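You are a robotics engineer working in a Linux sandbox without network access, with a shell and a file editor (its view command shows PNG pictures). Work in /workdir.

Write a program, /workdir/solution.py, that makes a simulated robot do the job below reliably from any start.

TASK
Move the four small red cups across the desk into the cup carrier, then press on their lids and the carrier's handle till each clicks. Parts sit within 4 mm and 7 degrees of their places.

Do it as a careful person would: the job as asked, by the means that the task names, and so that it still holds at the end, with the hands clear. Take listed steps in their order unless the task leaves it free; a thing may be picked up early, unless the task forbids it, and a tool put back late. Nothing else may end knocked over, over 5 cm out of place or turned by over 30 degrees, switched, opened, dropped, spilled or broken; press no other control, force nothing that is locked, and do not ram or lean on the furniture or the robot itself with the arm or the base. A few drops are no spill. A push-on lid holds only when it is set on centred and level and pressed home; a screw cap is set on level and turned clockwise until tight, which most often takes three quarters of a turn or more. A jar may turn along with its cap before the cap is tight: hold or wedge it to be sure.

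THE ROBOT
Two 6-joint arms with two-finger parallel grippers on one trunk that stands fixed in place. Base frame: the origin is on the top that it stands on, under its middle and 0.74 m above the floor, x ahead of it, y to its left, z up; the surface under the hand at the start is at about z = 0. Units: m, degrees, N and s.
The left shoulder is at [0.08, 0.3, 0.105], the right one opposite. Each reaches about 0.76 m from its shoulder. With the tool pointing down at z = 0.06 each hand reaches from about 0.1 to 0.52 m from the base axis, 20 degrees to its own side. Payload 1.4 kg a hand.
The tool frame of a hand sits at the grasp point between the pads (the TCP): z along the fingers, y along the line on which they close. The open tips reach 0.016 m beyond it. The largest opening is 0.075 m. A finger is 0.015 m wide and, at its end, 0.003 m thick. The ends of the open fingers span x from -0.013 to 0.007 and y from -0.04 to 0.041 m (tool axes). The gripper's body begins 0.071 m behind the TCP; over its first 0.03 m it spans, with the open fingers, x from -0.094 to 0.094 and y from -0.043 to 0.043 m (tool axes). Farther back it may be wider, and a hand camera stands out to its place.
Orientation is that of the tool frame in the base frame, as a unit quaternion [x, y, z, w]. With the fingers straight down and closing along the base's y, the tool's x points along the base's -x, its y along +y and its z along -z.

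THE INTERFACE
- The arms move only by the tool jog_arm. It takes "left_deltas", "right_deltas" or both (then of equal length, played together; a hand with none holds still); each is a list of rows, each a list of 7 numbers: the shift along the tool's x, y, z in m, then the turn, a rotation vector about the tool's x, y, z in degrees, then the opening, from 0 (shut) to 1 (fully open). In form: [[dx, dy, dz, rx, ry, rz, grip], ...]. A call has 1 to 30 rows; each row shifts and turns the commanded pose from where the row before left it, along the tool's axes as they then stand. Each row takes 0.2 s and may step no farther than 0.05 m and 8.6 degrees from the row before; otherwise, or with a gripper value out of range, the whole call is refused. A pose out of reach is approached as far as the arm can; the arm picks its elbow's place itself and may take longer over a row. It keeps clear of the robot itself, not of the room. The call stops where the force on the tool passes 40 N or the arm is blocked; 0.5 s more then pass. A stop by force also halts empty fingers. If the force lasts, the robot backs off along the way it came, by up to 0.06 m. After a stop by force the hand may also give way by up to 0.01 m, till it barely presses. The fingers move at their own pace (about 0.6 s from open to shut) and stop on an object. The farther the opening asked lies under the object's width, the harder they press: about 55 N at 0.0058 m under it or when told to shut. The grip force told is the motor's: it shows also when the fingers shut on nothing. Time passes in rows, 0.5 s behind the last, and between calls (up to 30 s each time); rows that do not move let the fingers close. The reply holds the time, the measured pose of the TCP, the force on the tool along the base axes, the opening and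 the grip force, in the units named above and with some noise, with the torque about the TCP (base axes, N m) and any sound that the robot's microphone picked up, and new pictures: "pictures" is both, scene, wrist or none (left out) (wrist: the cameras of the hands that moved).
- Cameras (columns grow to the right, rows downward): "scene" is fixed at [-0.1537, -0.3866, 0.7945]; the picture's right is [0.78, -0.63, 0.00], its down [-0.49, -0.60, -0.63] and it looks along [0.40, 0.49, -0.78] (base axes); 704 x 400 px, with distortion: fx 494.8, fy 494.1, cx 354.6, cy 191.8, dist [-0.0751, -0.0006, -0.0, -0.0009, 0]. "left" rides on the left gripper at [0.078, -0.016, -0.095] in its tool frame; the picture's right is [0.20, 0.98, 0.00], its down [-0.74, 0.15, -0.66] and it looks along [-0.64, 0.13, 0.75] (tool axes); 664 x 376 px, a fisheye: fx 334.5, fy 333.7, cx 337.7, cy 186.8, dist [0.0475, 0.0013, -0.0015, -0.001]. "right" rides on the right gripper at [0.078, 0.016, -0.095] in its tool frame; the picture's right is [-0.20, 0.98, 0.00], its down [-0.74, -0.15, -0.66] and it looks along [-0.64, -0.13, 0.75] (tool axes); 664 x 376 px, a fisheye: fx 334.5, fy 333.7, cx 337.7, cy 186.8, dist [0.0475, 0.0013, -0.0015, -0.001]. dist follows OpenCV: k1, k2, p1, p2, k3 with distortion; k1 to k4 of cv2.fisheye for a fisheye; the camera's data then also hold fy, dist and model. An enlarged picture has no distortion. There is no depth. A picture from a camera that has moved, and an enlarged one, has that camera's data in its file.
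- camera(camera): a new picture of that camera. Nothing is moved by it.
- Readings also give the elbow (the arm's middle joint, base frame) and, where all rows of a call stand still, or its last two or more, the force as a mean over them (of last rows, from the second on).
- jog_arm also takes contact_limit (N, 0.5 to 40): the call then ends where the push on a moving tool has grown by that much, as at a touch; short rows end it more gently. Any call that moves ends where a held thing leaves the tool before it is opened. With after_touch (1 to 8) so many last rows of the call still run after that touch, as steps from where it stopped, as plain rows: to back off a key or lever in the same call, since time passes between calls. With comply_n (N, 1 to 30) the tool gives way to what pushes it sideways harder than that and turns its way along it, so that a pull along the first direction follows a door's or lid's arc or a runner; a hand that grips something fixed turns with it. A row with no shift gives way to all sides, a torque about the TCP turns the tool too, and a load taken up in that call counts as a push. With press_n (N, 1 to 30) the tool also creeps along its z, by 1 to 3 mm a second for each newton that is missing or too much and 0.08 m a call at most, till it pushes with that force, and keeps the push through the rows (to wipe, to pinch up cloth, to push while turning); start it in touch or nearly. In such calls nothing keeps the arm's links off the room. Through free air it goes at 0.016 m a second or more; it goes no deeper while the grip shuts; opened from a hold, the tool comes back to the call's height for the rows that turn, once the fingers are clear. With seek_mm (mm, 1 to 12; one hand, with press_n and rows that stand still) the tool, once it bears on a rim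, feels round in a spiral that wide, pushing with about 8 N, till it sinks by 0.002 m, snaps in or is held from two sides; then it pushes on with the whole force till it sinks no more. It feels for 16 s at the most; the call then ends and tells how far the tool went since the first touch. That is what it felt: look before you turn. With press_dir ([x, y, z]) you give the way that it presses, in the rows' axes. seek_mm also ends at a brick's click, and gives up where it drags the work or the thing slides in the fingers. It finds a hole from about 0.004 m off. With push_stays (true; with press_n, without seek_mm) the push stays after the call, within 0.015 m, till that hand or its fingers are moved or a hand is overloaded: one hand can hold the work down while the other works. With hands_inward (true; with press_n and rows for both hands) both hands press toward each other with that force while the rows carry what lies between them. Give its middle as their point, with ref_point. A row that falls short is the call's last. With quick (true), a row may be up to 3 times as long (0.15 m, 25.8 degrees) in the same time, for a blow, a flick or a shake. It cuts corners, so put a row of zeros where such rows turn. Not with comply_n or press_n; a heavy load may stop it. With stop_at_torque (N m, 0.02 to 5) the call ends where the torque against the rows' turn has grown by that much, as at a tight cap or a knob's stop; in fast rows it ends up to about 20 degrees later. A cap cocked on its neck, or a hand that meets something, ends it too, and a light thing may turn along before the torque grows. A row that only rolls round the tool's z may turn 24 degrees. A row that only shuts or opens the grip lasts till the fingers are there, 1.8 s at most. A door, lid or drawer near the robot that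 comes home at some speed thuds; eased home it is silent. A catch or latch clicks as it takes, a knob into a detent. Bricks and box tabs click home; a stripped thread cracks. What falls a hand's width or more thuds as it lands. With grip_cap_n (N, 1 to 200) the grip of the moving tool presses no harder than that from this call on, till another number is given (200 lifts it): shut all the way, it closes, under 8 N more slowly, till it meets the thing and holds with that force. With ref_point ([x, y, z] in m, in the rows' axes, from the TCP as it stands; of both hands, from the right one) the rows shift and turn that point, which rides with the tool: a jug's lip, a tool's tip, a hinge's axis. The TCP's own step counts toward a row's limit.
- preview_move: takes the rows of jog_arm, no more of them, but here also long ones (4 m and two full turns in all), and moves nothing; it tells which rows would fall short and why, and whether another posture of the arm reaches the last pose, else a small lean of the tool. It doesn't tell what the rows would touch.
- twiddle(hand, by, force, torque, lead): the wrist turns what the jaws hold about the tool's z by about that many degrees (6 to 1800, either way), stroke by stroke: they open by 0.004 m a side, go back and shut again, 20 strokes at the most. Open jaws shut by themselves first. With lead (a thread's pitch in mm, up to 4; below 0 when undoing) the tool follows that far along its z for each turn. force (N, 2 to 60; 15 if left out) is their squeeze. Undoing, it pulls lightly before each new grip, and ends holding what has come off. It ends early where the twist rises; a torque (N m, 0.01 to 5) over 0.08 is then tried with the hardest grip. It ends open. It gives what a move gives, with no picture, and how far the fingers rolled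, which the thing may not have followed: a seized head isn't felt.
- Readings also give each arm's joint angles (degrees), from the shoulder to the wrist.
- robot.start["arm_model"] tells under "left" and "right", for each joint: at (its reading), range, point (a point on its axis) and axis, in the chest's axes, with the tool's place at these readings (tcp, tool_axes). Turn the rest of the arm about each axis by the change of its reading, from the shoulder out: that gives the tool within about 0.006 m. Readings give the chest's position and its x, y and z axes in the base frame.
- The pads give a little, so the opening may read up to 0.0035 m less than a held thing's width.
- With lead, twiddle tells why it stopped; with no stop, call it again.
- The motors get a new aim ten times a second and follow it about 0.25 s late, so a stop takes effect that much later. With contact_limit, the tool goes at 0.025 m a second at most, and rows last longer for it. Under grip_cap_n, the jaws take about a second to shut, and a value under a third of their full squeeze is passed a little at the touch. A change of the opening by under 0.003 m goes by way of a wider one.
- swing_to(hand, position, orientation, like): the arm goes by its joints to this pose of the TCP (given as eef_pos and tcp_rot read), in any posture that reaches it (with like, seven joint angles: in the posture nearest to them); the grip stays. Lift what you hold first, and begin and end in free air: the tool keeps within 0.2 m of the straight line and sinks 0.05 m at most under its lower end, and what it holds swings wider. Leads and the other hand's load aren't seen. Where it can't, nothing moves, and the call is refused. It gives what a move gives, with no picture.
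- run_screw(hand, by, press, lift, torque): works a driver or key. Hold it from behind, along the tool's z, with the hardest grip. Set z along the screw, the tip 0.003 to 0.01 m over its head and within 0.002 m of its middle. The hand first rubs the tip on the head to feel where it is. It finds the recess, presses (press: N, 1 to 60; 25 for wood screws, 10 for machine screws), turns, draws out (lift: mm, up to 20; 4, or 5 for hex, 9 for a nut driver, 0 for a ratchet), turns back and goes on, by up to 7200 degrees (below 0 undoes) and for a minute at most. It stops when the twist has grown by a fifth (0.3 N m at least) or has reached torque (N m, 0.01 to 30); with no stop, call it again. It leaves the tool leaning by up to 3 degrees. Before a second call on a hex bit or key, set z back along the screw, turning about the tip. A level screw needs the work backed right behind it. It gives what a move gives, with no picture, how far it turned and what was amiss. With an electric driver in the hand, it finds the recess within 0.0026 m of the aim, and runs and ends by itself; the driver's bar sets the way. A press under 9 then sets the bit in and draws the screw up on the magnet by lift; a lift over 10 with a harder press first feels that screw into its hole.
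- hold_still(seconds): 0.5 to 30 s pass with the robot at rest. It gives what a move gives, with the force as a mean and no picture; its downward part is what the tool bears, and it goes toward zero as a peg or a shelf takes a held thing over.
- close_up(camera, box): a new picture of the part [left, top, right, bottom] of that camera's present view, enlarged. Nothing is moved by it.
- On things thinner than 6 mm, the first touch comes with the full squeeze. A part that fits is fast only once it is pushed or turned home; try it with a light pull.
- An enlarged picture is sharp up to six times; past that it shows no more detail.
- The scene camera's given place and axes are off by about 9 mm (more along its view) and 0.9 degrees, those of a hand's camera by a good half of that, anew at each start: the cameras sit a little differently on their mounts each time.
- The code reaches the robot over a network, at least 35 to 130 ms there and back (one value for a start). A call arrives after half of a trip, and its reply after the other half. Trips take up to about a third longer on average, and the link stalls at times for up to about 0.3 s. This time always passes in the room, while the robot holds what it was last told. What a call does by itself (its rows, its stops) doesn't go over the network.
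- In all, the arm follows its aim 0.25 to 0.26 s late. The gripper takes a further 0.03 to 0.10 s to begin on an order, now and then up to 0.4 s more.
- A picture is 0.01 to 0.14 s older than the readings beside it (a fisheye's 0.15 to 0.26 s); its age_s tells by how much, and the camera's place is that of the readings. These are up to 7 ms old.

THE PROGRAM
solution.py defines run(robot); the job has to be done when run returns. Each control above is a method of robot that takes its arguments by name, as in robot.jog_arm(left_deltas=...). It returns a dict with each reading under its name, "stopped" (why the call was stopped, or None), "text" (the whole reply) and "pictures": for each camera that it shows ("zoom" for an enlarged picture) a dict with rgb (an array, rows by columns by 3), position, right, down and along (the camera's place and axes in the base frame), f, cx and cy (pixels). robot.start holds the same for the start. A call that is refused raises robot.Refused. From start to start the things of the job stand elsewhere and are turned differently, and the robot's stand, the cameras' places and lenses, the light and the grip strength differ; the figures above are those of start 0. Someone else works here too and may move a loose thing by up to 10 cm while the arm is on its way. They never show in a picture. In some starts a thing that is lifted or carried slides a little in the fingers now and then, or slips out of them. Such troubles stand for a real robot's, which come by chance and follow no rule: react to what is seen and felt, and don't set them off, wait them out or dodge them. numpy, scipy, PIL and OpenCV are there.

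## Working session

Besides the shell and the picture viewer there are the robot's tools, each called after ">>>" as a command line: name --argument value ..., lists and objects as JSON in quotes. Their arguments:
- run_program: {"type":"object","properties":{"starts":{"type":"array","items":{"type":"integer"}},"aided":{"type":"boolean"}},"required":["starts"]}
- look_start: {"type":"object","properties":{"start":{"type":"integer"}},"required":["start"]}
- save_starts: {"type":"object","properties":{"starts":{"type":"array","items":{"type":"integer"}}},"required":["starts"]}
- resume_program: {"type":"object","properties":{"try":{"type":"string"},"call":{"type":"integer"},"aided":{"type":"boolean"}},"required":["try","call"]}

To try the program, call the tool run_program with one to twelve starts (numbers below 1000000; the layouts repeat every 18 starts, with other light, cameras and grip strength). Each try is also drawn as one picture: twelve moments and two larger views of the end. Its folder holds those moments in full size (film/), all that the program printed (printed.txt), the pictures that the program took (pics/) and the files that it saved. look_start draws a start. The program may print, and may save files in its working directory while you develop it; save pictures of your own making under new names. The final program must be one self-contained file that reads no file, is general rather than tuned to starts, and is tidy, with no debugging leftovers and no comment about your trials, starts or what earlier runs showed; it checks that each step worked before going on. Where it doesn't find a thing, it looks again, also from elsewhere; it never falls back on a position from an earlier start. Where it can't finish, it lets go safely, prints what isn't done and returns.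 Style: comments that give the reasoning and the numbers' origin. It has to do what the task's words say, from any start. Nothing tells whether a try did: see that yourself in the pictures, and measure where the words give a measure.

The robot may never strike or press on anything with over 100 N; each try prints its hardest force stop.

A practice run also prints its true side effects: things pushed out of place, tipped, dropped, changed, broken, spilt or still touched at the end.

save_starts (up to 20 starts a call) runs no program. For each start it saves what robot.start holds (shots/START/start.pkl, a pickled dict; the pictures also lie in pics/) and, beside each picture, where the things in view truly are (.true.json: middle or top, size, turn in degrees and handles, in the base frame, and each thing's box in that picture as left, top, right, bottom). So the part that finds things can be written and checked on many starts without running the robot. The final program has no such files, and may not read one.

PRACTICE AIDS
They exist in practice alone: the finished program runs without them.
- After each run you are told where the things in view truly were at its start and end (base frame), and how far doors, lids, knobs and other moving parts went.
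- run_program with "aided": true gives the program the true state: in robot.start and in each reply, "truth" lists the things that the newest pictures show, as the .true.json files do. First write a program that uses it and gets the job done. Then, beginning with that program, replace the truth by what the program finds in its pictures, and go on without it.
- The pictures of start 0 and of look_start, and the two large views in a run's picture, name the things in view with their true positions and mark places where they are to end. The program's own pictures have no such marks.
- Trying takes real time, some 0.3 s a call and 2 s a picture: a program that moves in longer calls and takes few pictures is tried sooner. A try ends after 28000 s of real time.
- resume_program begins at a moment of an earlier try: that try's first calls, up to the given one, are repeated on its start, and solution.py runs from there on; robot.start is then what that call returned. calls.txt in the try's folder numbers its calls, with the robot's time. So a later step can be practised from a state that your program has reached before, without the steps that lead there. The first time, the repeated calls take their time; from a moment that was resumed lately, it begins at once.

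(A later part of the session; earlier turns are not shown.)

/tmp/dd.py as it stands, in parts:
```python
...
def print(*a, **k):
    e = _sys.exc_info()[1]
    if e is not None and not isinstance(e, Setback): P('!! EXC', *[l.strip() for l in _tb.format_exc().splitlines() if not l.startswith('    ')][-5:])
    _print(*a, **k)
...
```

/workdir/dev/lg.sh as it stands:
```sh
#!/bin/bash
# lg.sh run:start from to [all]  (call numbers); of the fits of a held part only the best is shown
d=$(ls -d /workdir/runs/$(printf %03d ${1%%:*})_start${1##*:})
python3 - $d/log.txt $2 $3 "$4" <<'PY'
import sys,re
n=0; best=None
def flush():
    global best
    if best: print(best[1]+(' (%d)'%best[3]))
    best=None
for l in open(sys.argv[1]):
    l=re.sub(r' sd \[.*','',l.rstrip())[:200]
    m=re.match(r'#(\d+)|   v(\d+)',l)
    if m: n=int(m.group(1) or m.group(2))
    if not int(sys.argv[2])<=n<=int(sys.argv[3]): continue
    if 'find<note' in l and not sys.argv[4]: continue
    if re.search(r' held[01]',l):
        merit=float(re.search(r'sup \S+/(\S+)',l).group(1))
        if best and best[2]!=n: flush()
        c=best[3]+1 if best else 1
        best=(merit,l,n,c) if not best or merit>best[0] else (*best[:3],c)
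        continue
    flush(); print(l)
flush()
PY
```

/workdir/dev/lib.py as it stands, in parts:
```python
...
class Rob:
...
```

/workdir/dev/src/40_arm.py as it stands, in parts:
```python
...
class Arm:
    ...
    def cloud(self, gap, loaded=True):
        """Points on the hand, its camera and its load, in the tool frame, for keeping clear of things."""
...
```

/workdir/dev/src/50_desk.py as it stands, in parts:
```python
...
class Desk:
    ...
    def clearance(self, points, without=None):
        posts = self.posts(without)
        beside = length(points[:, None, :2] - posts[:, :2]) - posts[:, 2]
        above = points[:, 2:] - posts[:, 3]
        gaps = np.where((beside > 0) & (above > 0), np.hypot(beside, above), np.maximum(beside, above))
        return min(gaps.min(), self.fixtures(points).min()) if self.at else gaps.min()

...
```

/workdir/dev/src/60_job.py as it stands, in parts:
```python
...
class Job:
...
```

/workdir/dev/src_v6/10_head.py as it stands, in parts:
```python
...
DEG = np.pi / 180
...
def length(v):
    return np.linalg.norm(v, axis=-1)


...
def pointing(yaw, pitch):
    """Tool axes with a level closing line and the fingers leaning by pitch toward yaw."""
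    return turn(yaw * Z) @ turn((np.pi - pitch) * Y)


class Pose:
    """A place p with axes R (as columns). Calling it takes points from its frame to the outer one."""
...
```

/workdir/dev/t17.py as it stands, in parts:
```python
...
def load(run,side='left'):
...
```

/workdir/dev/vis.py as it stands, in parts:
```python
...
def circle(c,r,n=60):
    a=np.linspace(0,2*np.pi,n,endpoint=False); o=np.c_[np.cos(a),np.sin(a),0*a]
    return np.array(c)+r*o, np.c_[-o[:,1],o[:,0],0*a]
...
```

```bash
cd /workdir/dev; python3 - <<'E'
import pickle,numpy as np,re,collections
np.set_printoptions(precision=1,suppress=True,linewidth=200)
O=pickle.load(open('../runs/028_start0/prev.pkl','rb'))
print(collections.Counter(re.sub(r'[\d.]+','#',o[6])[:200] for o in O).most_common(8))
ok=np.array([o[6]=='every row is in reach' for o in O]); Q=np.array([o[5] for o in O])
inl=(np.abs(Q[:,3])<86)&(np.abs(Q[:,5])<116)&(Q[:,4]<176)&(Q[:,4]>4)
for lo in range(124,170,2):
    s=inl&(Q[:,2]>=lo)&(Q[:,2]<lo+2)
    if s.any(): print(lo,s.sum(),ok[s].mean().round(2))
for o,k,i in zip(O,ok,inl):
    if i and (not k and o[5][2]<146 or k and o[5][2]>154): print(k,np.array([o[0]*1e3,o[1],o[2],o[3],o[4][2]*1e3]),o[5],o[6][:90])
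E
```

```text
[('every row is in reach', 284), ("right hand would fall short: row #, # (row #: the arm would meet the robot's body; short by # m and # degrees; no clear posture reaches the last pose from here)", 132), ("right hand would fall short: row #, # (row #: the arm would meet the robot's body; short by # m and # degrees; no clear posture reaches the last pose from here; it does with the tool turned by [-#, #,", 84), ("right hand would fall short: row # (row #: the arm would meet the robot's body; short by # m and # degrees; no clear posture reaches the last pose from here; it does with the tool turned by [-#, #, #]", 45), ("right hand would fall short: row #, # (row #: the arm would meet the robot's body; short by # m and # degrees; no clear posture reaches the last pose from here; it does with the tool turned by [-#, -#", 35), ("right hand would fall short: row # (row #: the arm would meet the robot's body; short by # m and # degrees; no clear posture reaches the last pose from here; it does with the tool turned by [-#, -#, -", 30), ("right hand would fall short: row # (row #: the arm would meet the robot's body; short by # m and # degrees; no clear posture reaches the last pose from here; it does with the tool turned by [-#, -#, #", 22), ("right hand would fall short: row # (row #: the arm would meet the robot's body; short by # m and # degrees; no clear posture reaches the last pose from here; it does with the tool turned by [-#, #, -#", 21)]
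128 1 0.0
130 9 0.89
132 10 1.0
134 19 0.68
136 19 0.79
138 31 0.81
140 51 0.8
142 53 0.62
144 78 0.58
146 83 0.43
148 85 0.31
150 78 0.21
152 72 0.15
154 54 0.06
156 25 0.04
158 19 0.05
160 11 0.0
162 2 0.0
False [192.6  23.2   5.1  12.    6.6] [ 23.4 -13.3 143.2  38.1  89.   -4.8] right hand would fall short: row 2 (row 2: the arm would meet the robot's body; short by 0
False [167.7  88.2  16.7   4.6  26. ] [ 90.8 -13.9 139.1  50.3  88.9 -14.1] right hand would fall short: row 2 (row 2: the arm would meet the robot's body; short by 0
False [147.9  28.5  24.    9.1  23.1] [ 30.9 -23.8 145.9  49.5  86.7 -21.3] right hand would fall short: row 1, 2 (row 1: the arm would meet the robot's body; short b
False [137.8  51.6  79.4   2.4  29.7] [ 65.7 -25.6 145.8  58.8  87.8 -65.3] right hand would fall short: row 2 (row 2: the arm would meet the robot's body; short by 0
False [178.2  48.8  25.5   9.1  14.5] [ 51.  -14.9 142.3  44.2  86.4 -23. ] right hand would fall short: row 2 (row 2: the arm would meet the robot's body; short by 0
False [150.2  49.7  -4.1  -0.3  10.6] [ 48.8 -10.9 141.4  49.7  90.    3.2] right hand would fall short: row 2 (row 2: the arm would meet the robot's body; short by 0
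False [144.7  64.8  21.7   4.3  15. ] [ 68.7 -18.4 144.9  49.4  88.7 -17.8] right hand would fall short: row 1, 2 (row 1: the arm would meet the robot's body; short b
False [157.   58.3   7.4   2.9  24.5] [ 59.7 -14.3 140.   51.4  89.7  -6. ] right hand would fall short: row 2 (row 2: the arm would meet the robot's body; short by 0
False [169.8  32.8 -10.5  11.3  20.8] [ 32.2 -20.  144.2  44.7  91.9   9.7] right hand would fall short: row 2 (row 2: the arm would meet the robot's body; short by 0
False [152.9  50.9  20.5   4.3   7.5] [ 54.3 -15.3 144.8  46.5  88.8 -17. ] right hand would fall short: row 1, 2 (row 1: the arm would meet the robot's body; short b
False [195.2  96.9  26.3   5.3  22.8] [100.2  -8.  135.2  47.9  87.9 -23. ] right hand would fall short: row 2 (row 2: the arm would meet the robot's body; short by 0
False [122.3  64.5  13.3  -0.1  22.9] [ 68.  -19.8 144.6  55.4  90.   -9.7] right hand would fall short: row 1, 2 (row 1: the arm would meet the robot's body; short b
False [143.3  46.1  39.1   6.8  22.3] [ 51.5 -23.1 145.7  51.6  86.2 -33.6] right hand would fall short: row 2 (row 2: the arm would meet the robot's body; short by 0
False [139.6  68.6  41.1  -0.2  13.2] [ 78.1 -16.1 144.6  51.7  90.1 -31.6] right hand would fall short: row 1, 2 (row 1: the arm would meet the robot's body; short b
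False [161.7  83.1   0.3   3.4   7.4] [ 83.1 -11.7 142.3  46.1  90.   -0.3] right hand would fall short: row 2 (row 2: the arm would meet the robot's body; short by 0
False [181.2  99.9  -4.4   6.   19.5] [ 99.3 -11.2 138.6  46.7  90.4   3.8] right hand would fall short: row 2 (row 2: the arm would meet the robot's body; short by 0
False [166.9  85.6  77.9   1.   25.6] [ 98.5 -16.6 141.6  54.6  89.1 -65. ] right hand would fall short: row 2 (row 2: the arm would meet the robot's body; short by 0
False [159.   68.3  25.2  11.   27.2] [ 69.9 -23.2 144.5  48.6  85.6 -23.2] right hand would fall short: row 2 (row 2: the arm would meet the robot's body; short by 0
False [151.5  75.1  65.3   9.5  22.8] [ 80.3 -23.9 145.8  53.3  81.8 -59.7] right hand would fall short: row 1, 2 (row 1: the arm would meet the robot's body; short b
False [148.2  77.5  48.7  -1.   28.6] [ 88.6 -15.8 140.7  55.9  90.6 -37.6] right hand would fall short: row 2 (row 2: the arm would meet the robot's body; short by 0
False [121.7  73.9  27.9  -4.8  17.8] [ 82.8 -14.9 143.7  55.8  91.6 -19. ] right hand would fall short: row 1, 2 (row 1: the arm would meet the robot's body; short b
True [137.5  70.3 -27.3  25.    8.4] [ 77.5 -43.8 158.7  44.  103.9  32. ] every row is in reach
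False [167.5  62.2  11.7   2.9  13. ] [ 64.2 -10.6 140.1  47.6  89.5  -9.6] right hand would fall short: row 2 (row 2: the arm would meet the robot's body; short by 0
False [198.7  92.4   5.8  -2.7  20.1] [ 93.6   1.6 128.2  52.9  90.2  -4.6] right hand would fall short: row 1, 2 (row 1: the arm would meet the robot's body; short b
False [160.9  95.  -86.6  27.   29.1] [107.9 -19.7 142.6  61.9 116.6 100.7] right hand would fall short: row 2 (row 2: the arm would meet the robot's body; short by 0
False [181.2  96.5  76.6  24.9  15.8] [ 86.9 -17.2 143.8  51.5  65.1 -85.8] right hand would fall short: row 2 (row 2: the arm would meet the robot's body; short by 0
False [147.8  73.  -78.6  13.6  28.4] [ 71.7 -26.7 145.8  57.9 103.3  77. ] right hand would fall short: row 2 (row 2: the arm would meet the robot's body; short by 0
False [153.6  74.   52.7  -3.1  14.5] [ 86.7 -11.5 141.6  52.3  92.  -39.9] right hand would fall short: row 1, 2 (row 1: the arm would meet the robot's body; short b
False [154.9  66.7   6.2  -4.3  28.7] [ 68.3  -7.5 135.1  56.7  90.3  -4.5] right hand would fall short: row 2 (row 2: the arm would meet the robot's body; short by 0
False [152.3  27.   10.3   6.6  26. ] [ 28.5 -19.9 143.   50.4  89.   -8.8] right hand would fall short: row 1, 2 (row 1: the arm would meet the robot's body; short b
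False [141.7  80.   50.6  -4.3   9.1] [ 93.8 -12.2 143.8  51.9  92.6 -36.7] right hand would fall short: row 1, 2 (row 1: the arm would meet the robot's body; short b
False [171.9  92.6  66.7  18.9  18.1] [ 88.7 -21.7 145.7  49.5  72.2 -69.5] right hand would fall short: row 2 (row 2: the arm would meet the robot's body; short by 0
False [152.4  79.1  60.1   4.2  24.3] [ 88.4 -19.9 143.6  53.7  86.8 -50.8] right hand would fall short: row 1, 2 (row 1: the arm would meet the robot's body; short b
False [174.8  25.4  17.9  11.7  13.5] [ 26.3 -18.3 144.9  42.2  86.6 -16.6] right hand would fall short: row 2 (row 2: the arm would meet the robot's body; short by 0
False [142.8  90.4 -61.4  -4.3   7.5] [ 74.2 -13.6 145.2  51.5  86.9  45.1] right hand would fall short: row 1, 2 (row 1: the arm would meet the robot's body; short b
False [191.8  93.   48.8  -0.6  19. ] [101.9  -4.8 134.2  51.   90.4 -40. ] right hand would fall short: row 1, 2 (row 1: the arm would meet the robot's body; short b
False [162.8  99.2  20.5   1.1  28.3] [103.3 -11.8 137.5  53.2  89.7 -16.4] right hand would fall short: row 2 (row 2: the arm would meet the robot's body; short by 0
False [140.3  35.   30.4   1.3  29.4] [ 41.6 -18.2 141.7  55.3  89.5 -23.7] right hand would fall short: row 2 (row 2: the arm would meet the robot's body; short by 0
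False [188.9  98.4  20.7   2.8  25.2] [101.7  -7.1 134.1  50.3  89.1 -17.5] right hand would fall short: row 2 (row 2: the arm would meet the robot's body; short by 0
False [149.6  59.5  86.9  10.4  29.8] [ 64.6 -25.5 144.9  59.1  79.7 -81.7] right hand would fall short: row 2 (row 2: the arm would meet the robot's body; short by 0
False [160.3  49.8  32.   11.   17.9] [ 51.9 -21.9 146.   46.4  84.6 -29.4] right hand would fall short: row 2 (row 2: the arm would meet the robot's body; short by 0
False [145.6  65.8  24.2  -3.5  25.4] [ 72.3 -11.  138.5  55.8  91.1 -17.7] right hand would fall short: row 2 (row 2: the arm would meet the robot's body; short by 0
False [157.4  93.5 -59.6  11.4  28.9] [ 90.4 -23.9 144.3  53.2  99.5  56. ] right hand would fall short: row 2 (row 2: the arm would meet the robot's body; short by 0
True [136.5  58.1 -44.8  29.5  13. ] [ 74.4 -42.  157.3  49.4 115.6  57.7] every row is in reach
False [160.5  97.8  30.8   9.3  23.8] [100.6 -20.7 143.9  48.7  85.7 -27.7] right hand would fall short: row 2 (row 2: the arm would meet the robot's body; short by 0
False [158.3  96.2 -57.2  -3.2  20.7] [ 82.7 -11.7 140.2  53.9  87.8  43.7] right hand would fall short: row 2 (row 2: the arm would meet the robot's body; short by 0
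True [137.9  64.  -44.   20.5   8.1] [ 69.5 -35.7 155.2  46.9 105.5  47.6] every row is in reach
False [156.1  81.7  70.6   7.1  18.7] [ 89.3 -21.2 145.4  52.5  83.6 -62.9] right hand would fall short: row 1, 2 (row 1: the arm would meet the robot's body; short b
False [154.4  38.4  -8.4   1.3  13.6] [ 36.6 -12.1 141.3  49.5  90.2   6.7] right hand would fall short: row 2 (row 2: the arm would meet the robot's body; short by 0
False [117.9  74.   51.4  -3.5  27.2] [ 89.6 -21.3 145.1  59.   92.  -35.8] right hand would fall short: row 2 (row 2: the arm would meet the robot's body; short by 0
False [155.8  79.2  15.8   3.2  16.8] [ 82.1 -14.3 141.9  49.3  89.3 -12.9] right hand would fall short: row 2 (row 2: the arm would meet the robot's body; short by 0
False [155.5  91.9   2.7   7.3  27. ] [ 92.2 -19.9 142.7  49.9  89.7  -2.3] right hand would fall short: row 1, 2 (row 1: the arm would meet the robot's body; short b
False [159.9  49.1   5.4  -4.9   8.3] [ 50.6  -3.3 136.7  51.5  90.3  -3.9] right hand would fall short: row 2 (row 2: the arm would meet the robot's body; short by 0
False [199.3  47.9  10.3  15.6   9.1] [ 47.8 -15.6 144.4  35.8  87.2 -10. ] right hand would fall short: row 2 (row 2: the arm would meet the robot's body; short by 0
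False [193.4  81.7  10.3  -1.9  16.7] [ 83.8  -0.1 130.6  51.3  90.3  -8.2] right hand would fall short: row 2 (row 2: the arm would meet the robot's body; short by 0
False [173.3  83.5 -75.1  30.3  18.8] [ 98.9 -18.8 145.1  54.  120.3  90.6] right hand would fall short: row 2 (row 2: the arm would meet the robot's body; short by 0
False [155.5  22.8  30.3   7.   27. ] [ 26.7 -20.1 142.8  50.9  86.9 -26.3] right hand would fall short: row 2 (row 2: the arm would meet the robot's body; short by 0
False [156.   74.5 -85.   27.9  16.5] [ 88.8 -19.8 145.9  58.8 117.5 100.4] right hand would fall short: row 2 (row 2: the arm would meet the robot's body; short by 0
False [144.7  85.5  71.4  -3.2  12.3] [102.8 -16.7 145.9  52.8  92.6 -54. ] right hand would fall short: row 1, 2 (row 1: the arm would meet the robot's body; short b
False [131.9  92.7  18.1  -0.4  14.5] [ 97.3 -16.2 144.3  52.3  90.1 -13.5] right hand would fall short: row 1, 2 (row 1: the arm would meet the robot's body; short b
False [153.3  25.8  -4.   -3.3  13. ] [ 24.8  -7.1 138.4  52.   89.8   3. ] right hand would fall short: row 2 (row 2: the arm would meet the robot's body; short by 0
False [176.2  98.7 -35.   -0.6  21.1] [ 91.7  -7.1 135.8  51.9  89.7  28. ] right hand would fall short: row 2 (row 2: the arm would meet the robot's body; short by 0
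False [158.1  86.6  66.4   8.2  21.8] [ 92.8 -21.3 144.6  52.5  82.9 -59.9] right hand would fall short: row 2 (row 2: the arm would meet the robot's body; short by 0
False [156.6  79.1  70.9  -1.6  23.8] [ 94.  -16.2 142.3  54.8  91.3 -56. ] right hand would fall short: row 2 (row 2: the arm would meet the robot's body; short by 0
False [167.1  96.3  81.5  20.4  14.4] [ 90.5 -19.9 145.5  53.4  69.6 -87.1] right hand would fall short: row 2 (row 2: the arm would meet the robot's body; short by 0
False [180.8  29.    3.2  11.7  17.5] [ 29.2 -17.3 143.3  42.3  89.4  -3. ] right hand would fall short: row 2 (row 2: the arm would meet the robot's body; short by 0
False [163.   53.9   2.7   9.8  25.3] [ 54.2 -20.6 143.5  47.3  89.6  -2.4] right hand would fall short: row 1, 2 (row 1: the arm would meet the robot's body; short b
False [177.2  76.3 -83.9  29.8  10.1] [ 90.7 -13.5 143.6  54.7 119.5  99.6] right hand would fall short: row 2 (row 2: the arm would meet the robot's body; short by 0
False [156.3  85.6  84.7  -2.   15.6] [102.8 -17.9 145.5  53.2  91.9 -67.5] right hand would fall short: row 1, 2 (row 1: the arm would meet the robot's body; short b
True [157.5  45.5 -48.3  30.2   8.3] [ 60.5 -33.7 155.7  43.4 116.7  59.9] every row is in reach
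False [147.7  85.9  -3.5   5.4  22.8] [ 85.3 -19.4 143.5  50.4  90.3   2.9] right hand would fall short: row 2 (row 2: the arm would meet the robot's body; short by 0
False [183.6  98.2  86.   25.7   6. ] [ 88.1 -12.4 143.1  52.3  64.5 -96.8] right hand would fall short: row 2 (row 2: the arm would meet the robot's body; short by 0
False [165.   77.5  75.1  30.4  24. ] [ 61.2 -21.3 145.3  56.8  59.6 -91.7] right hand would fall short: row 2 (row 2: the arm would meet the robot's body; short by 0
True [181.   89.3 -35.6  29.4  12.4] [ 99.2 -31.4 154.3  35.5 110.5  41.5] every row is in reach
False [167.3  95.5  35.6  -3.   20.5] [103.8  -6.9 136.2  53.3  91.4 -27.2] right hand would fall short: row 1, 2 (row 1: the arm would meet the robot's body; short b
False [165.6  70.5   9.4  10.6  16.7] [ 71.2 -20.  145.2  44.3  88.4  -8.6] right hand would fall short: row 1, 2 (row 1: the arm would meet the robot's body; short b
False [123.8  49.1  40.3  -0.3  25.3] [ 59.5 -21.4 145.   56.7  90.1 -29.9] right hand would fall short: row 2 (row 2: the arm would meet the robot's body; short by 0
False [169.5  95.3  18.3  -3.4  15.2] [ 99.7  -4.1 135.2  52.1  90.8 -13.9] right hand would fall short: row 2 (row 2: the arm would meet the robot's body; short by 0
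False [163.4  89.5 -73.9  13.9  21.4] [ 88.6 -22.1 145.   53.  103.3  72.5] right hand would fall short: row 2 (row 2: the arm would meet the robot's body; short by 0
False [151.9  62.   15.8   7.3  25. ] [ 64.  -20.8 143.8  49.9  88.2 -13.7] right hand would fall short: row 1, 2 (row 1: the arm would meet the robot's body; short b
False [161.7  55.2  14.    3.7  24. ] [ 57.6 -14.2 139.9  50.6  89.2 -11.6] right hand would fall short: row 2 (row 2: the arm would meet the robot's body; short by 0
False [171.2  52.2  22.9   8.6   7.9] [ 54.4 -15.4 144.4  43.   87.  -20.5] right hand would fall short: row 2 (row 2: the arm would meet the robot's body; short by 0
False [115.3  79.    2.3  -2.6  23.1] [ 79.8 -18.5 144.2  56.9  90.1  -1.6] right hand would fall short: row 1, 2 (row 1: the arm would meet the robot's body; short b
False [163.3  90.2  22.6  -2.5  11.5] [ 95.6  -6.2 137.8  50.8  90.7 -17.2] right hand would fall short: row 2 (row 2: the arm would meet the robot's body; short by 0
False [151.6  31.9  -6.2  -4.5   6.3] [ 30.3  -5.4 139.   50.9  89.6   4.5] right hand would fall short: row 2 (row 2: the arm would meet the robot's body; short by 0
False [163.6  37.5   6.3   9.5  24.9] [ 38.1 -20.1 143.3  47.3  89.   -5.7] right hand would fall short: row 1, 2 (row 1: the arm would meet the robot's body; short b
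```

```bash
cd /workdir/dev; cat > t28.py <<'E'
from lib import *
from scipy.optimize import differential_evolution
O=pickle.load(open('../runs/028_start0/prev.pkl','rb'))
J=Job(Rob('27:0')); a=J.right
O=[o for o in O if abs(o[5][3])<86 and abs(o[5][5])<116]
ok=np.array([o[6]=='every row is in reach' for o in O])
poses=[Pose(o[4],pointing((o[1]+o[2])*DEG,o[3]*DEG)) for o in O]
cl=a.cloud(0.075)
c=np.array([min(J.desk.clearance(p(cl)+r*Z) for r in (0,0.05)) for p in poses])
for lo in np.arange(-0.03,0.08,0.005):
    s=(c>=lo)&(c<lo+0.005)
    if s.any(): print('%.3f'%lo,s.sum(),ok[s].mean().round(2))
print(a.base)
Rs=np.array([p.R for p in poses]); Ps=np.array([p.p for p in poses])-a.base
def score(x,show=False):
    pts=np.array([[x[0],s*x[1],x[2]] for s in (-1,0,1)]+[[x[3],s*x[4],x[5]] for s in (-1,0,1)])
    W=np.einsum('nij,kj->nki',Rs,pts)+Ps[:,None]
    d=np.hypot(length(W[...,:2]),np.maximum(W[...,2]-x[6],0)).min(1)
    o=np.argsort(d); err=np.cumsum(ok[o])+((~ok).sum()-np.cumsum(~ok[o])); i=err.argmin()
    if show: print(x*1e3,'thr',d[o][i],'err',err[i],len(ok), 'ok min',d[ok].min(),'bad max',d[~ok].max())
    return err[i]
r=differential_evolution(score,[(-0.14,0),(0,0.08),(-0.2,-0.03)]*2+[(0,0.25)],seed=0,maxiter=150,popsize=20,tol=0)
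score(r.x,True)
E
python3 t28.py
```

```text
-0.030 16 0.0
-0.025 12 0.25
-0.020 19 0.26
-0.015 30 0.03
-0.010 30 0.2
-0.005 37 0.16
0.000 52 0.17
0.005 55 0.13
0.010 45 0.13
0.015 48 0.25
0.020 46 0.33
0.025 37 0.51
0.030 43 0.6
0.035 33 0.61
0.040 24 0.92
0.045 20 1.0
0.050 23 0.91
0.055 23 0.96
0.060 11 1.0
0.065 13 1.0
0.070 14 1.0
0.075 12 1.0
[ 0.1 -0.3  0. ]
[  -0.     1.8 -109.2 -118.9   62.9  -91.9  150.6] thr 0.14601151683445163 err 137 700 ok min 0.09767264576619952 bad max 0.20373822392012034
```

```bash
cd /workdir/dev; cat > t29.py <<'E'
from lib import *
import re
O=pickle.load(open('../runs/028_start0/prev.pkl','rb'))
im=np.full((900,1200,3),255,np.uint8)
for o in O:
    r,b,aside,pitch=o[:4]; ok=o[6]=='every row is in reach'; c=(0,160,0) if ok else (0,0,255)
    k=0 if pitch<7 else 1 if pitch<19 else 2
    cv2.circle(im,(int(200+400*k+aside*2),int(280-(r-0.11)*3000)),4,c,-1)
    cv2.circle(im,(int(20+400*k+(b-20)*4.5),int(580-(r-0.11)*3000)),4,c,-1)
    cv2.circle(im,(int(20+400*k+(o[4][2]-0.005)*14000),int(880-(r-0.11)*3000)),4,c,-1)
cv2.imwrite('a.png',im)
for o in O[:60]:
    if o[6][0]!='e' and o[0]>0.17: print(np.array([o[0]*1e3,*o[1:4],o[4][2]*1e3]),o[6][28:])
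E
python3 t29.py
```

```text
[177.5  42.4  -2.7  31.3  29. ]  row 1, 2 (row 1: the arm would meet the robot's body; short by 0.026 m and 6.0 degrees; no clear posture reaches the last pose from here; it does with the tool turned by [-27.0, 5.0, -11.0] degrees about the base axes)
[192.6  23.2   5.1  12.    6.6]  row 2 (row 2: the arm would meet the robot's body; short by 0.024 m and 0.0 degrees; no clear posture reaches the last pose from here; it does with the tool turned by [-13.0, -7.0, -3.0] degrees about the base axes)
[171.5  83.  -55.5  24.7   9.8]  row 2 (row 2: the arm would meet the robot's body; short by 0.018 m and 0.0 degrees; no clear posture reaches the last pose from here; it does with the tool turned by [-13.0, 5.0, -4.0] degrees about the base axes)
[178.2  48.8  25.5   9.1  14.5]  row 2 (row 2: the arm would meet the robot's body; short by 0.014 m and 0.0 degrees; no clear posture reaches the last pose from here; it does with the tool turned by [-13.0, -7.0, -2.0] degrees about the base axes)
[182.5  70.4 -24.7  23.1   5.7]  row 2 (row 2: the arm would meet the robot's body; short by 0.004 m and 0.0 degrees; no clear posture reaches the last pose from here; it does with the tool turned by [-10.0, -10.0, -6.0] degrees about the base axes)
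[181.7  73.7  62.1  29.7   5.6]  row 2 (row 2: the arm would meet the robot's body; short by 0.014 m and 0.0 degrees; no clear posture reaches the last pose from here; it does with the tool turned by [-11.0, -11.0, 0.0] degrees about the base axes)
```

View /workdir/dev/a.png

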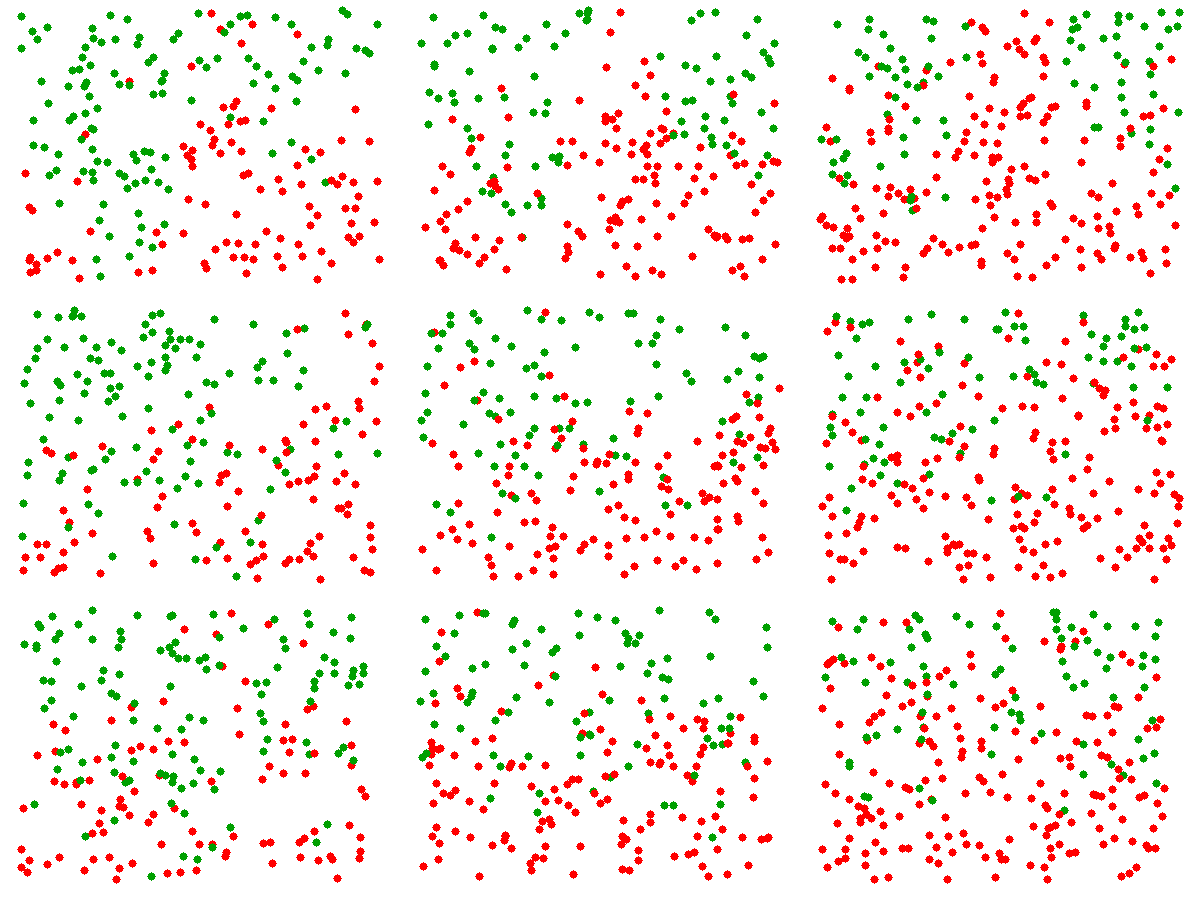

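```bash
cd /workdir/dev; cat >> t28.py <<'E'
def score(x,show=False):
    pts=np.array([x[:3],x[3:6]]); pts=np.vstack([pts[0]+s*(pts[1]-pts[0]) for s in np.linspace(0,1,4)])
    W=np.einsum('nij,kj->nki',Rs,pts)+Ps[:,None]; W=np.concatenate([W,W+0.05*Z],1)
    d=np.hypot(length(W[...,:2]-x[7:9]),np.maximum(W[...,2]-x[6],0)).min(1)
    o=np.argsort(d); err=np.cumsum(ok[o])+((~ok).sum()-np.cumsum(~ok[o])); i=err.argmin()
    if show: print(x*1e3,'thr',d[o][i],'err',err[i],len(ok), 'ok min',d[ok].min(),'bad max',d[~ok].max())
    return err[i]
r=differential_evolution(score,[(-0.03,0.16),(-0.08,0.08),(-0.2,0.0)]*2+[(0,0.3),(-0.05,0.05),(-0.05,0.05)],seed=0,maxiter=300,popsize=20,tol=0)
score(r.x,True)
E
sed -i 's/^r=differential_evolution(score,\[(-0.14.*//; 0,/^score(r.x,True)/{/^score(r.x,True)/d}' t28.py; python3 t28.py | tail -2
```

```text
[ 0.1 -0.3  0. ]
[  62.2   72.9 -186.4  -23.4   -1.8  -48.3    5.4  -43.3    9. ] thr 0.18391114526174665 err 84 700 ok min 0.14357295973144613 bad max 0.2159334977901304
```

```bash
cd /workdir/dev; ./lg.sh 27:6 170 222 all | grep -v 'nudge\|settle\|track<align\|follow\|sits<review handle\|find<note handle' | cut -c1-150 | awk '!(/sits<review lid/ && /sup 0.[0-3]/)' | head -90
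```

```text
   v170 track<review carrier [326.0,94.9,11.9] d [-0.4,0.1,-0.2] tilt [-0.6,0.1] yaw 89.6 sup 0.68/0.40 seen 0.90
   v170 sits<review cup [368.9,52.1,16.7] d [0.0,0.6,0.9] tilt [-0.6,-0.5] yaw 89.6 sup 0.43/0.31 seen 1.00
   v170 sits<review cup [282.1,53.3,13.3] d [-0.5,1.1,-2.6] tilt [0.9,0.9] yaw 89.6 sup 0.44/0.33 seen 1.00
   v170 sits<review cup [368.6,138.1,15.6] d [-0.8,0.4,0.6] tilt [-0.3,0.3] yaw 89.6 sup 0.64/0.50 seen 1.00
   v170 sits<review cup [283.6,137.7,15.2] d [0.4,-0.7,0.1] tilt [-0.7,0.3] yaw 89.6 sup 0.76/0.68 seen 0.58
#171 292.1 l move<go n11 [308.4,143.0,211.5] F [-6.0,2.6,-5.4] gap 74.9 0N  err [-2.8,1.9,1.5] rot [-0.1,0.0,-0.3]
   v172 track<review carrier [324.3,93.2,11.7] d [-1.8,-1.6,-0.2] tilt [-0.7,0.5] yaw 89.3 sup 0.71/0.42 seen 0.89
   v172 sits<review cup [366.8,50.1,16.3] d [-0.1,0.4,0.9] tilt [-1.1,0.1] yaw 89.3 sup 0.52/0.38 seen 1.00
   v172 sits<review cup [280.5,51.5,14.1] d [-0.2,0.7,-2.0] tilt [0.6,0.5] yaw 89.3 sup 0.33/0.23 seen 0.93
#173 297.2 l move<go n20 [271.5,85.0,208.8] F [0.3,1.3,-1.9] gap 74.9 0N  err [1.9,-1.1,-0.9] rot [-0.3,-0.1,0.2]
   v174 track<review carrier [327.0,96.6,11.3] d [2.7,3.3,-0.4] tilt [-0.1,-0.0] yaw 89.8 sup 0.71/0.43 seen 0.91
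   v174 sits<review cup [283.1,53.4,16.0] d [-0.7,-0.2,1.1] tilt [-0.6,-0.2] yaw 89.8 sup 0.55/0.49 seen 0.78
   v174 find<note lid [388.4,-145.1,9.4] d [0.4,-1.1,-0.6] tilt [0.0,0.1] yaw 0.0 sup 1.00/0.90 seen 1.00
   v174 find<note lid [393.0,-49.7,9.7] d [1.0,2.3,-0.3] tilt [-0.0,0.7] yaw -0.0 sup 1.00/0.90 seen 1.00
   v174 find<note lid [297.8,-155.6,5.5] d [-2.2,-3.6,-4.5] tilt [-0.1,-1.9] yaw 0.0 sup 1.00/0.81 seen 0.58
#175 307.7 l move<go n20 [386.8,-54.1,87.1] F [-9.0,9.2,-4.4] gap 74.9 0N  err [-2.8,0.7,0.4] rot [0.3,0.1,-0.4]
   v176 find<note lid [389.9,-52.0,12.4] d [-1.1,3.7,2.7] tilt [-1.0,0.2] yaw -0.0 sup 0.99/0.85 seen 1.00
   v176 find<note lid [389.9,-52.0,12.4] d [1.9,0.0,2.4] tilt [-1.0,0.2] yaw -0.0 sup 0.99/0.84 seen 1.00
   v176 find<note lid [384.4,-146.7,13.3] d [-3.6,1.3,3.3] tilt [-0.5,0.4] yaw -0.0 sup 0.94/0.78 seen 0.62
#177 312.0 l move<go n8 [389.1,-59.0,68.3] F [7.8,-10.1,2.1] gap 74.9 0N  err [-0.5,1.5,-5.8] rot [0.8,0.9,0.2]
#183 317.0 l move<take n5 [389.7,-59.9,34.8] F [-0.4,0.4,3.2] gap 74.9 0N  err [0.4,0.9,5.1] rot [-0.3,-0.3,0.1]
#184 319.1 l fingers<take n3 [390.8,-60.2,34.9] F [-4.7,5.0,0.9] gap 61.2 8N grip_cap_n=6
#185 320.3 l fingers<take n3 [390.9,-60.1,34.9] F [-4.5,5.6,1.1] gap 60.8 26N grip_cap_n=30
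#186 321.9 l move<take n5 [391.0,-59.7,61.5] F [-0.3,0.4,-4.0] gap 60.8 26N  err [0.0,0.1,-1.9] rot [-0.0,-0.1,0.0]
   v187 inspect<take held1.000 [390.6,-50.2,39.0] d [-0.7,1.8,0.4] tilt [-1.6,0.0] yaw -31.8 sup 0.95/0.85 seen 0.73 (1)
#188 325.9 l move<go n15 [369.6,132.0,144.7] F [5.0,-5.5,3.4] gap 60.5 32N  err [-0.7,-1.9,2.6] rot [-0.5,0.2,0.0] off [-2.1,0.8,38.6]
   v189 inspect<align held1.000 [369.2,137.6,123.4] d [-0.6,0.4,0.0] tilt [-0.2,0.4] yaw -27.4 sup 0.98/0.76 seen 0.74 (1)
#192 329.9 l move<press n6 [370.0,130.2,106.1] F [0.8,-1.3,3.1] gap 60.5 32N  err [-1.1,0.1,1.8] rot [-0.2,0.1,-0.2] off [0.0,1.1,1.8]
#193 331.1 l move<press n3 [370.1,130.8,104.4] F [3.4,-1.3,9.4] gap 60.5 31N  heard: snap err [-1.2,0.3,7.7] rot [-0.3,-0.1,-0.0] off [0.1,1.2,-0.3]
#194 332.1 l move<press n2 [370.1,130.9,104.9] F [1.1,0.4,5.3] gap 60.5 31N  err [-0.0,0.0,0.5] rot [-0.1,-0.1,-0.0] off [0.2,1.2,0.2]
#195 333.5 l fingers<let_go n3 [369.6,131.1,104.0] F [-0.1,-0.6,1.5] gap 74.5 0N
#196 335.1 l move<let_go n5 [368.8,132.1,137.4] F [-1.2,1.1,-3.4] gap 74.5 0N  err [-1.0,0.6,-3.0] rot [0.0,0.0,-0.0]
   v197 track<put carrier [327.3,94.9,11.5] d [-0.5,0.7,1.4] tilt [0.1,-0.2] yaw 89.4 sup 0.57/0.34 seen 0.62
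   v197 sits<put lid [370.5,137.5,85.2] d [-0.0,0.0,0.0] tilt [-0.3,0.1] yaw 89.4 sup 0.94/0.71 seen 1.00
#198 341.8 l move<go n22 [356.3,456.4,89.8] F [0.2,-0.5,2.9] gap 74.5 0N  err [-2.0,-0.1,4.1] rot [-0.2,-0.4,0.3]
!! a lid is not where it was fetch<work
#200 344.3 l recover<persist n4 [356.6,456.6,89.6] F [-0.1,-1.2,2.4] gap 74.5 0N
#201 346.9 l move<let_go n10 [356.3,455.9,177.3] F [-6.1,-4.2,-4.9] gap 74.5 0N  err [0.1,-0.0,-2.6] rot [0.1,-0.2,-0.0]
#203 353.6 l move<go n21 [285.7,118.5,211.0] F [-3.6,5.8,-6.8] gap 74.5 0N  err [2.1,-0.8,1.4] rot [0.1,-0.0,0.4]
   v204 track<review carrier [326.3,94.9,11.5] d [-0.9,-0.0,-0.0] tilt [-0.1,0.2] yaw 89.4 sup 0.69/0.38 seen 0.89
   v204 sits<review cup [369.4,51.9,15.3] d [0.4,0.5,0.4] tilt [-0.4,-0.0] yaw 89.4 sup 0.36/0.27 seen 1.00
   v204 sits<review cup [282.3,52.7,12.9] d [-0.5,0.5,-2.4] tilt [0.6,0.8] yaw 89.4 sup 0.45/0.32 seen 1.00
   v204 sits<review cup [369.9,137.1,19.4] d [0.0,-0.5,4.7] tilt [-1.5,-4.2] yaw 89.4 sup 0.51/0.31 seen 1.00
   v204 sits<review cup [283.4,138.1,15.2] d [-0.2,-0.4,0.1] tilt [-0.4,0.5] yaw 89.4 sup 0.80/0.72 seen 0.52
   v204 sits<review lid [371.5,137.7,83.3] d [1.3,-0.1,-1.4] tilt [-0.4,0.7] yaw 89.4 sup 0.96/0.82 seen 1.00
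#205 357.4 l move<go n11 [310.8,141.0,210.4] F [-6.1,2.7,-5.8] gap 74.5 0N  err [-0.9,0.3,0.3] rot [-0.1,0.1,-0.2]
   v206 track<review carrier [324.5,94.1,10.5] d [-1.8,-0.9,-1.0] tilt [0.2,0.8] yaw 89.2 sup 0.68/0.41 seen 0.89
   v206 sits<review cup [367.9,50.3,12.7] d [0.8,-0.1,-0.5] tilt [0.3,0.7] yaw 89.2 sup 0.42/0.28 seen 1.00
   v206 sits<review cup [281.0,51.6,13.5] d [0.1,0.1,-1.0] tilt [0.6,0.3] yaw 89.2 sup 0.34/0.25 seen 0.93
#207 362.5 l move<go n20 [271.0,86.9,208.3] F [0.0,0.6,-3.1] gap 74.5 0N  err [0.8,1.0,-1.3] rot [0.1,0.2,-0.1]
   v208 track<review carrier [326.7,97.2,11.6] d [2.2,3.1,1.1] tilt [-0.1,0.1] yaw 89.9 sup 0.71/0.44 seen 0.92
   v208 sits<review cup [369.3,53.4,16.2] d [-0.5,-0.6,1.1] tilt [-0.9,-0.3] yaw 89.9 sup 0.40/0.33 seen 0.89
   v208 sits<review cup [282.6,54.1,16.5] d [-1.0,-0.1,1.3] tilt [-0.5,-0.0] yaw 89.9 sup 0.57/0.48 seen 0.79
   v208 find<note cup [283.4,139.9,15.4] d [-8.6,-0.1,5.4] tilt [-0.3,0.1] yaw -0.0 sup 0.62/0.53 seen 1.00
   v208 find<note lid [388.7,-144.4,9.7] d [0.7,-0.4,-0.3] tilt [0.2,0.0] yaw 0.0 sup 1.00/0.90 seen 1.00
   v208 find<note lid [298.4,-155.7,5.3] d [-1.6,-3.7,-4.7] tilt [-0.7,-0.4] yaw 0.0 sup 1.00/0.83 seen 0.64
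   v208 find<note lid [371.5,140.8,83.7] d [2.8,-2.3,-3.9] tilt [-0.6,0.5] yaw -0.0 sup 1.00/0.84 seen 1.00
   v208 find<note lid [314.4,67.0,89.0] d [-2.3,-0.2,1.4] tilt [-0.3,0.1] yaw -0.0 sup 0.89/0.66 seen 1.00
#209 370.2 l move<go n14 [197.7,175.0,180.9] F [0.9,-3.9,4.1] gap 74.5 0N  err [-1.8,0.9,1.7] rot [0.2,0.0,-0.1]
   v210 find<note cup [284.4,138.0,17.0] d [-7.6,2.0,7.0] tilt [-0.4,0.0] yaw 0.0 sup 0.66/0.57 seen 1.00
   v210 find<note lid [297.8,-159.9,10.8] d [1.8,0.1,0.8] tilt [-0.0,0.4] yaw -0.0 sup 0.95/0.78 seen 0.45
   v211 glance<look_for carrier [321.5,107.2,37.3] d [-5.2,10.1,25.7] tilt [0.8,-0.6] yaw 89.8 sup 0.75/0.42 seen 1.00
   v211 find<note cup [285.7,143.8,13.0] d [-2.3,-0.2,3.0] tilt [2.1,-0.7] yaw -0.0 sup 0.61/0.47 seen 1.00
   v211 find<note lid [389.4,-139.3,6.1] d [1.4,0.7,-3.9] tilt [-0.9,2.8] yaw -0.0 sup 1.00/0.91 seen 1.00
   v211 find<note lid [415.1,187.5,13.7] d [-0.9,-0.5,3.7] tilt [6.8,-6.3] yaw -0.4 sup 0.98/0.59 seen 1.00
   v211 find<note lid [297.3,-147.7,6.7] d [1.3,0.3,-3.3] tilt [1.5,1.8] yaw 0.0 sup 0.80/0.73 seen 1.00
   v211 find<note lid [356.5,110.9,13.5] d [-3.5,-1.1,3.5] tilt [7.6,-9.8] yaw -0.7 sup 0.85/0.47 seen 1.00
#212 379.7 l move<go n12 [238.8,298.4,176.7] F [-3.6,0.6,-3.6] gap 74.5 0N  err [-1.6,-1.5,-2.3] rot [-0.5,0.5,0.0]
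   v213 find<note cup [282.3,141.2,13.3] d [-1.7,5.2,3.3] tilt [0.2,0.5] yaw 0.0 sup 0.66/0.58 seen 1.00
   v213 find<note lid [380.8,-138.9,10.6] d [-3.2,-2.9,0.6] tilt [0.1,1.0] yaw 0.0 sup 1.00/0.93 seen 0.31
   v214 glance<look_for carrier [321.6,107.4,37.1] d [-5.2,10.2,25.5] tilt [0.9,-0.6] yaw 89.9 sup 0.75/0.43 seen 1.00
   v214 find<note lid [389.3,-139.4,6.2] d [1.3,0.6,-3.8] tilt [-1.0,2.9] yaw -0.0 sup 1.00/0.91 seen 1.00
   v214 find<note lid [415.3,187.3,13.6] d [-0.7,-0.7,3.6] tilt [6.8,-6.5] yaw -0.4 sup 0.94/0.59 seen 1.00
   v214 find<note lid [297.2,-147.6,6.8] d [1.2,0.4,-3.2] tilt [1.2,1.8] yaw 0.0 sup 0.81/0.73 seen 1.00
#215 391.1 l move<go n20 [122.1,116.0,177.0] F [0.4,3.5,-4.1] gap 74.5 0N  err [3.1,2.3,-2.3] rot [0.4,-0.9,0.2]
   v216 find<note cup [284.4,136.9,17.7] d [-7.6,0.9,7.7] tilt [-0.6,0.0] yaw -0.0 sup 0.74/0.67 seen 1.00
   v216 find<note lid [393.0,-154.5,11.3] d [-3.0,1.5,1.3] tilt [-0.8,0.5] yaw -0.0 sup 1.00/0.87 seen 1.00
   v216 find<note lid [299.6,-163.2,11.3] d [-4.4,4.8,1.3] tilt [-1.5,0.0] yaw -0.0 sup 0.94/0.69 seen 1.00
   v217 glance<look_for carrier [321.2,107.1,37.7] d [-5.6,9.9,26.1] tilt [0.8,-0.5] yaw 89.8 sup 0.75/0.42 seen 1.00
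   v217 find<note lid [389.8,-139.1,6.1] d [1.8,0.9,-3.9] tilt [-0.8,3.0] yaw -0.0 sup 1.00/0.90 seen 1.00
   v217 find<note lid [415.2,187.5,13.7] d [-0.8,-0.5,3.7] tilt [6.5,-6.8] yaw -0.4 sup 0.95/0.60 seen 1.00
   v217 find<note lid [297.6,-147.6,6.7] d [1.6,0.4,-3.3] tilt [1.6,1.8] yaw 0.0 sup 0.80/0.72 seen 1.00
   v217 find<note lid [357.0,110.4,13.5] d [-3.0,-1.6,3.5] tilt [8.0,-9.8] yaw -0.7 sup 0.82/0.45 seen 1.00
#218 406.1 l move<go n29 [198.3,407.2,177.8] F [-1.4,-4.5,-3.8] gap 74.5 0N  err [-2.3,-2.5,-1.2] rot [-0.8,0.5,-0.3]
   v219 find<note lid [605.2,141.2,5.2] d [-2.8,1.2,-4.8] tilt [7.4,11.7] yaw 0.8 sup 0.78/0.41 seen 0.52
   v220 glance<look_for carrier [321.6,107.5,36.9] d [-5.1,10.4,25.3] tilt [0.9,-0.5] yaw 89.9 sup 0.77/0.43 seen 1.00
   v220 find<note cup [285.8,144.0,12.7] d [-2.2,-0.0,2.7] tilt [2.0,-0.5] yaw -0.0 sup 0.61/0.49 seen 1.00
   v220 find<note lid [389.4,-139.5,6.4] d [1.4,0.5,-3.6] tilt [-1.0,2.7] yaw -0.0 sup 1.00/0.92 seen 1.00
   v220 find<note lid [415.3,187.3,13.7] d [-0.7,-0.7,3.7] tilt [6.6,-6.7] yaw -0.4 sup 0.95/0.59 seen 1.00
   v220 find<note lid [297.2,-147.8,6.8] d [1.2,0.2,-3.2] tilt [1.1,1.6] yaw 0.0 sup 0.80/0.73 seen 1.00
```

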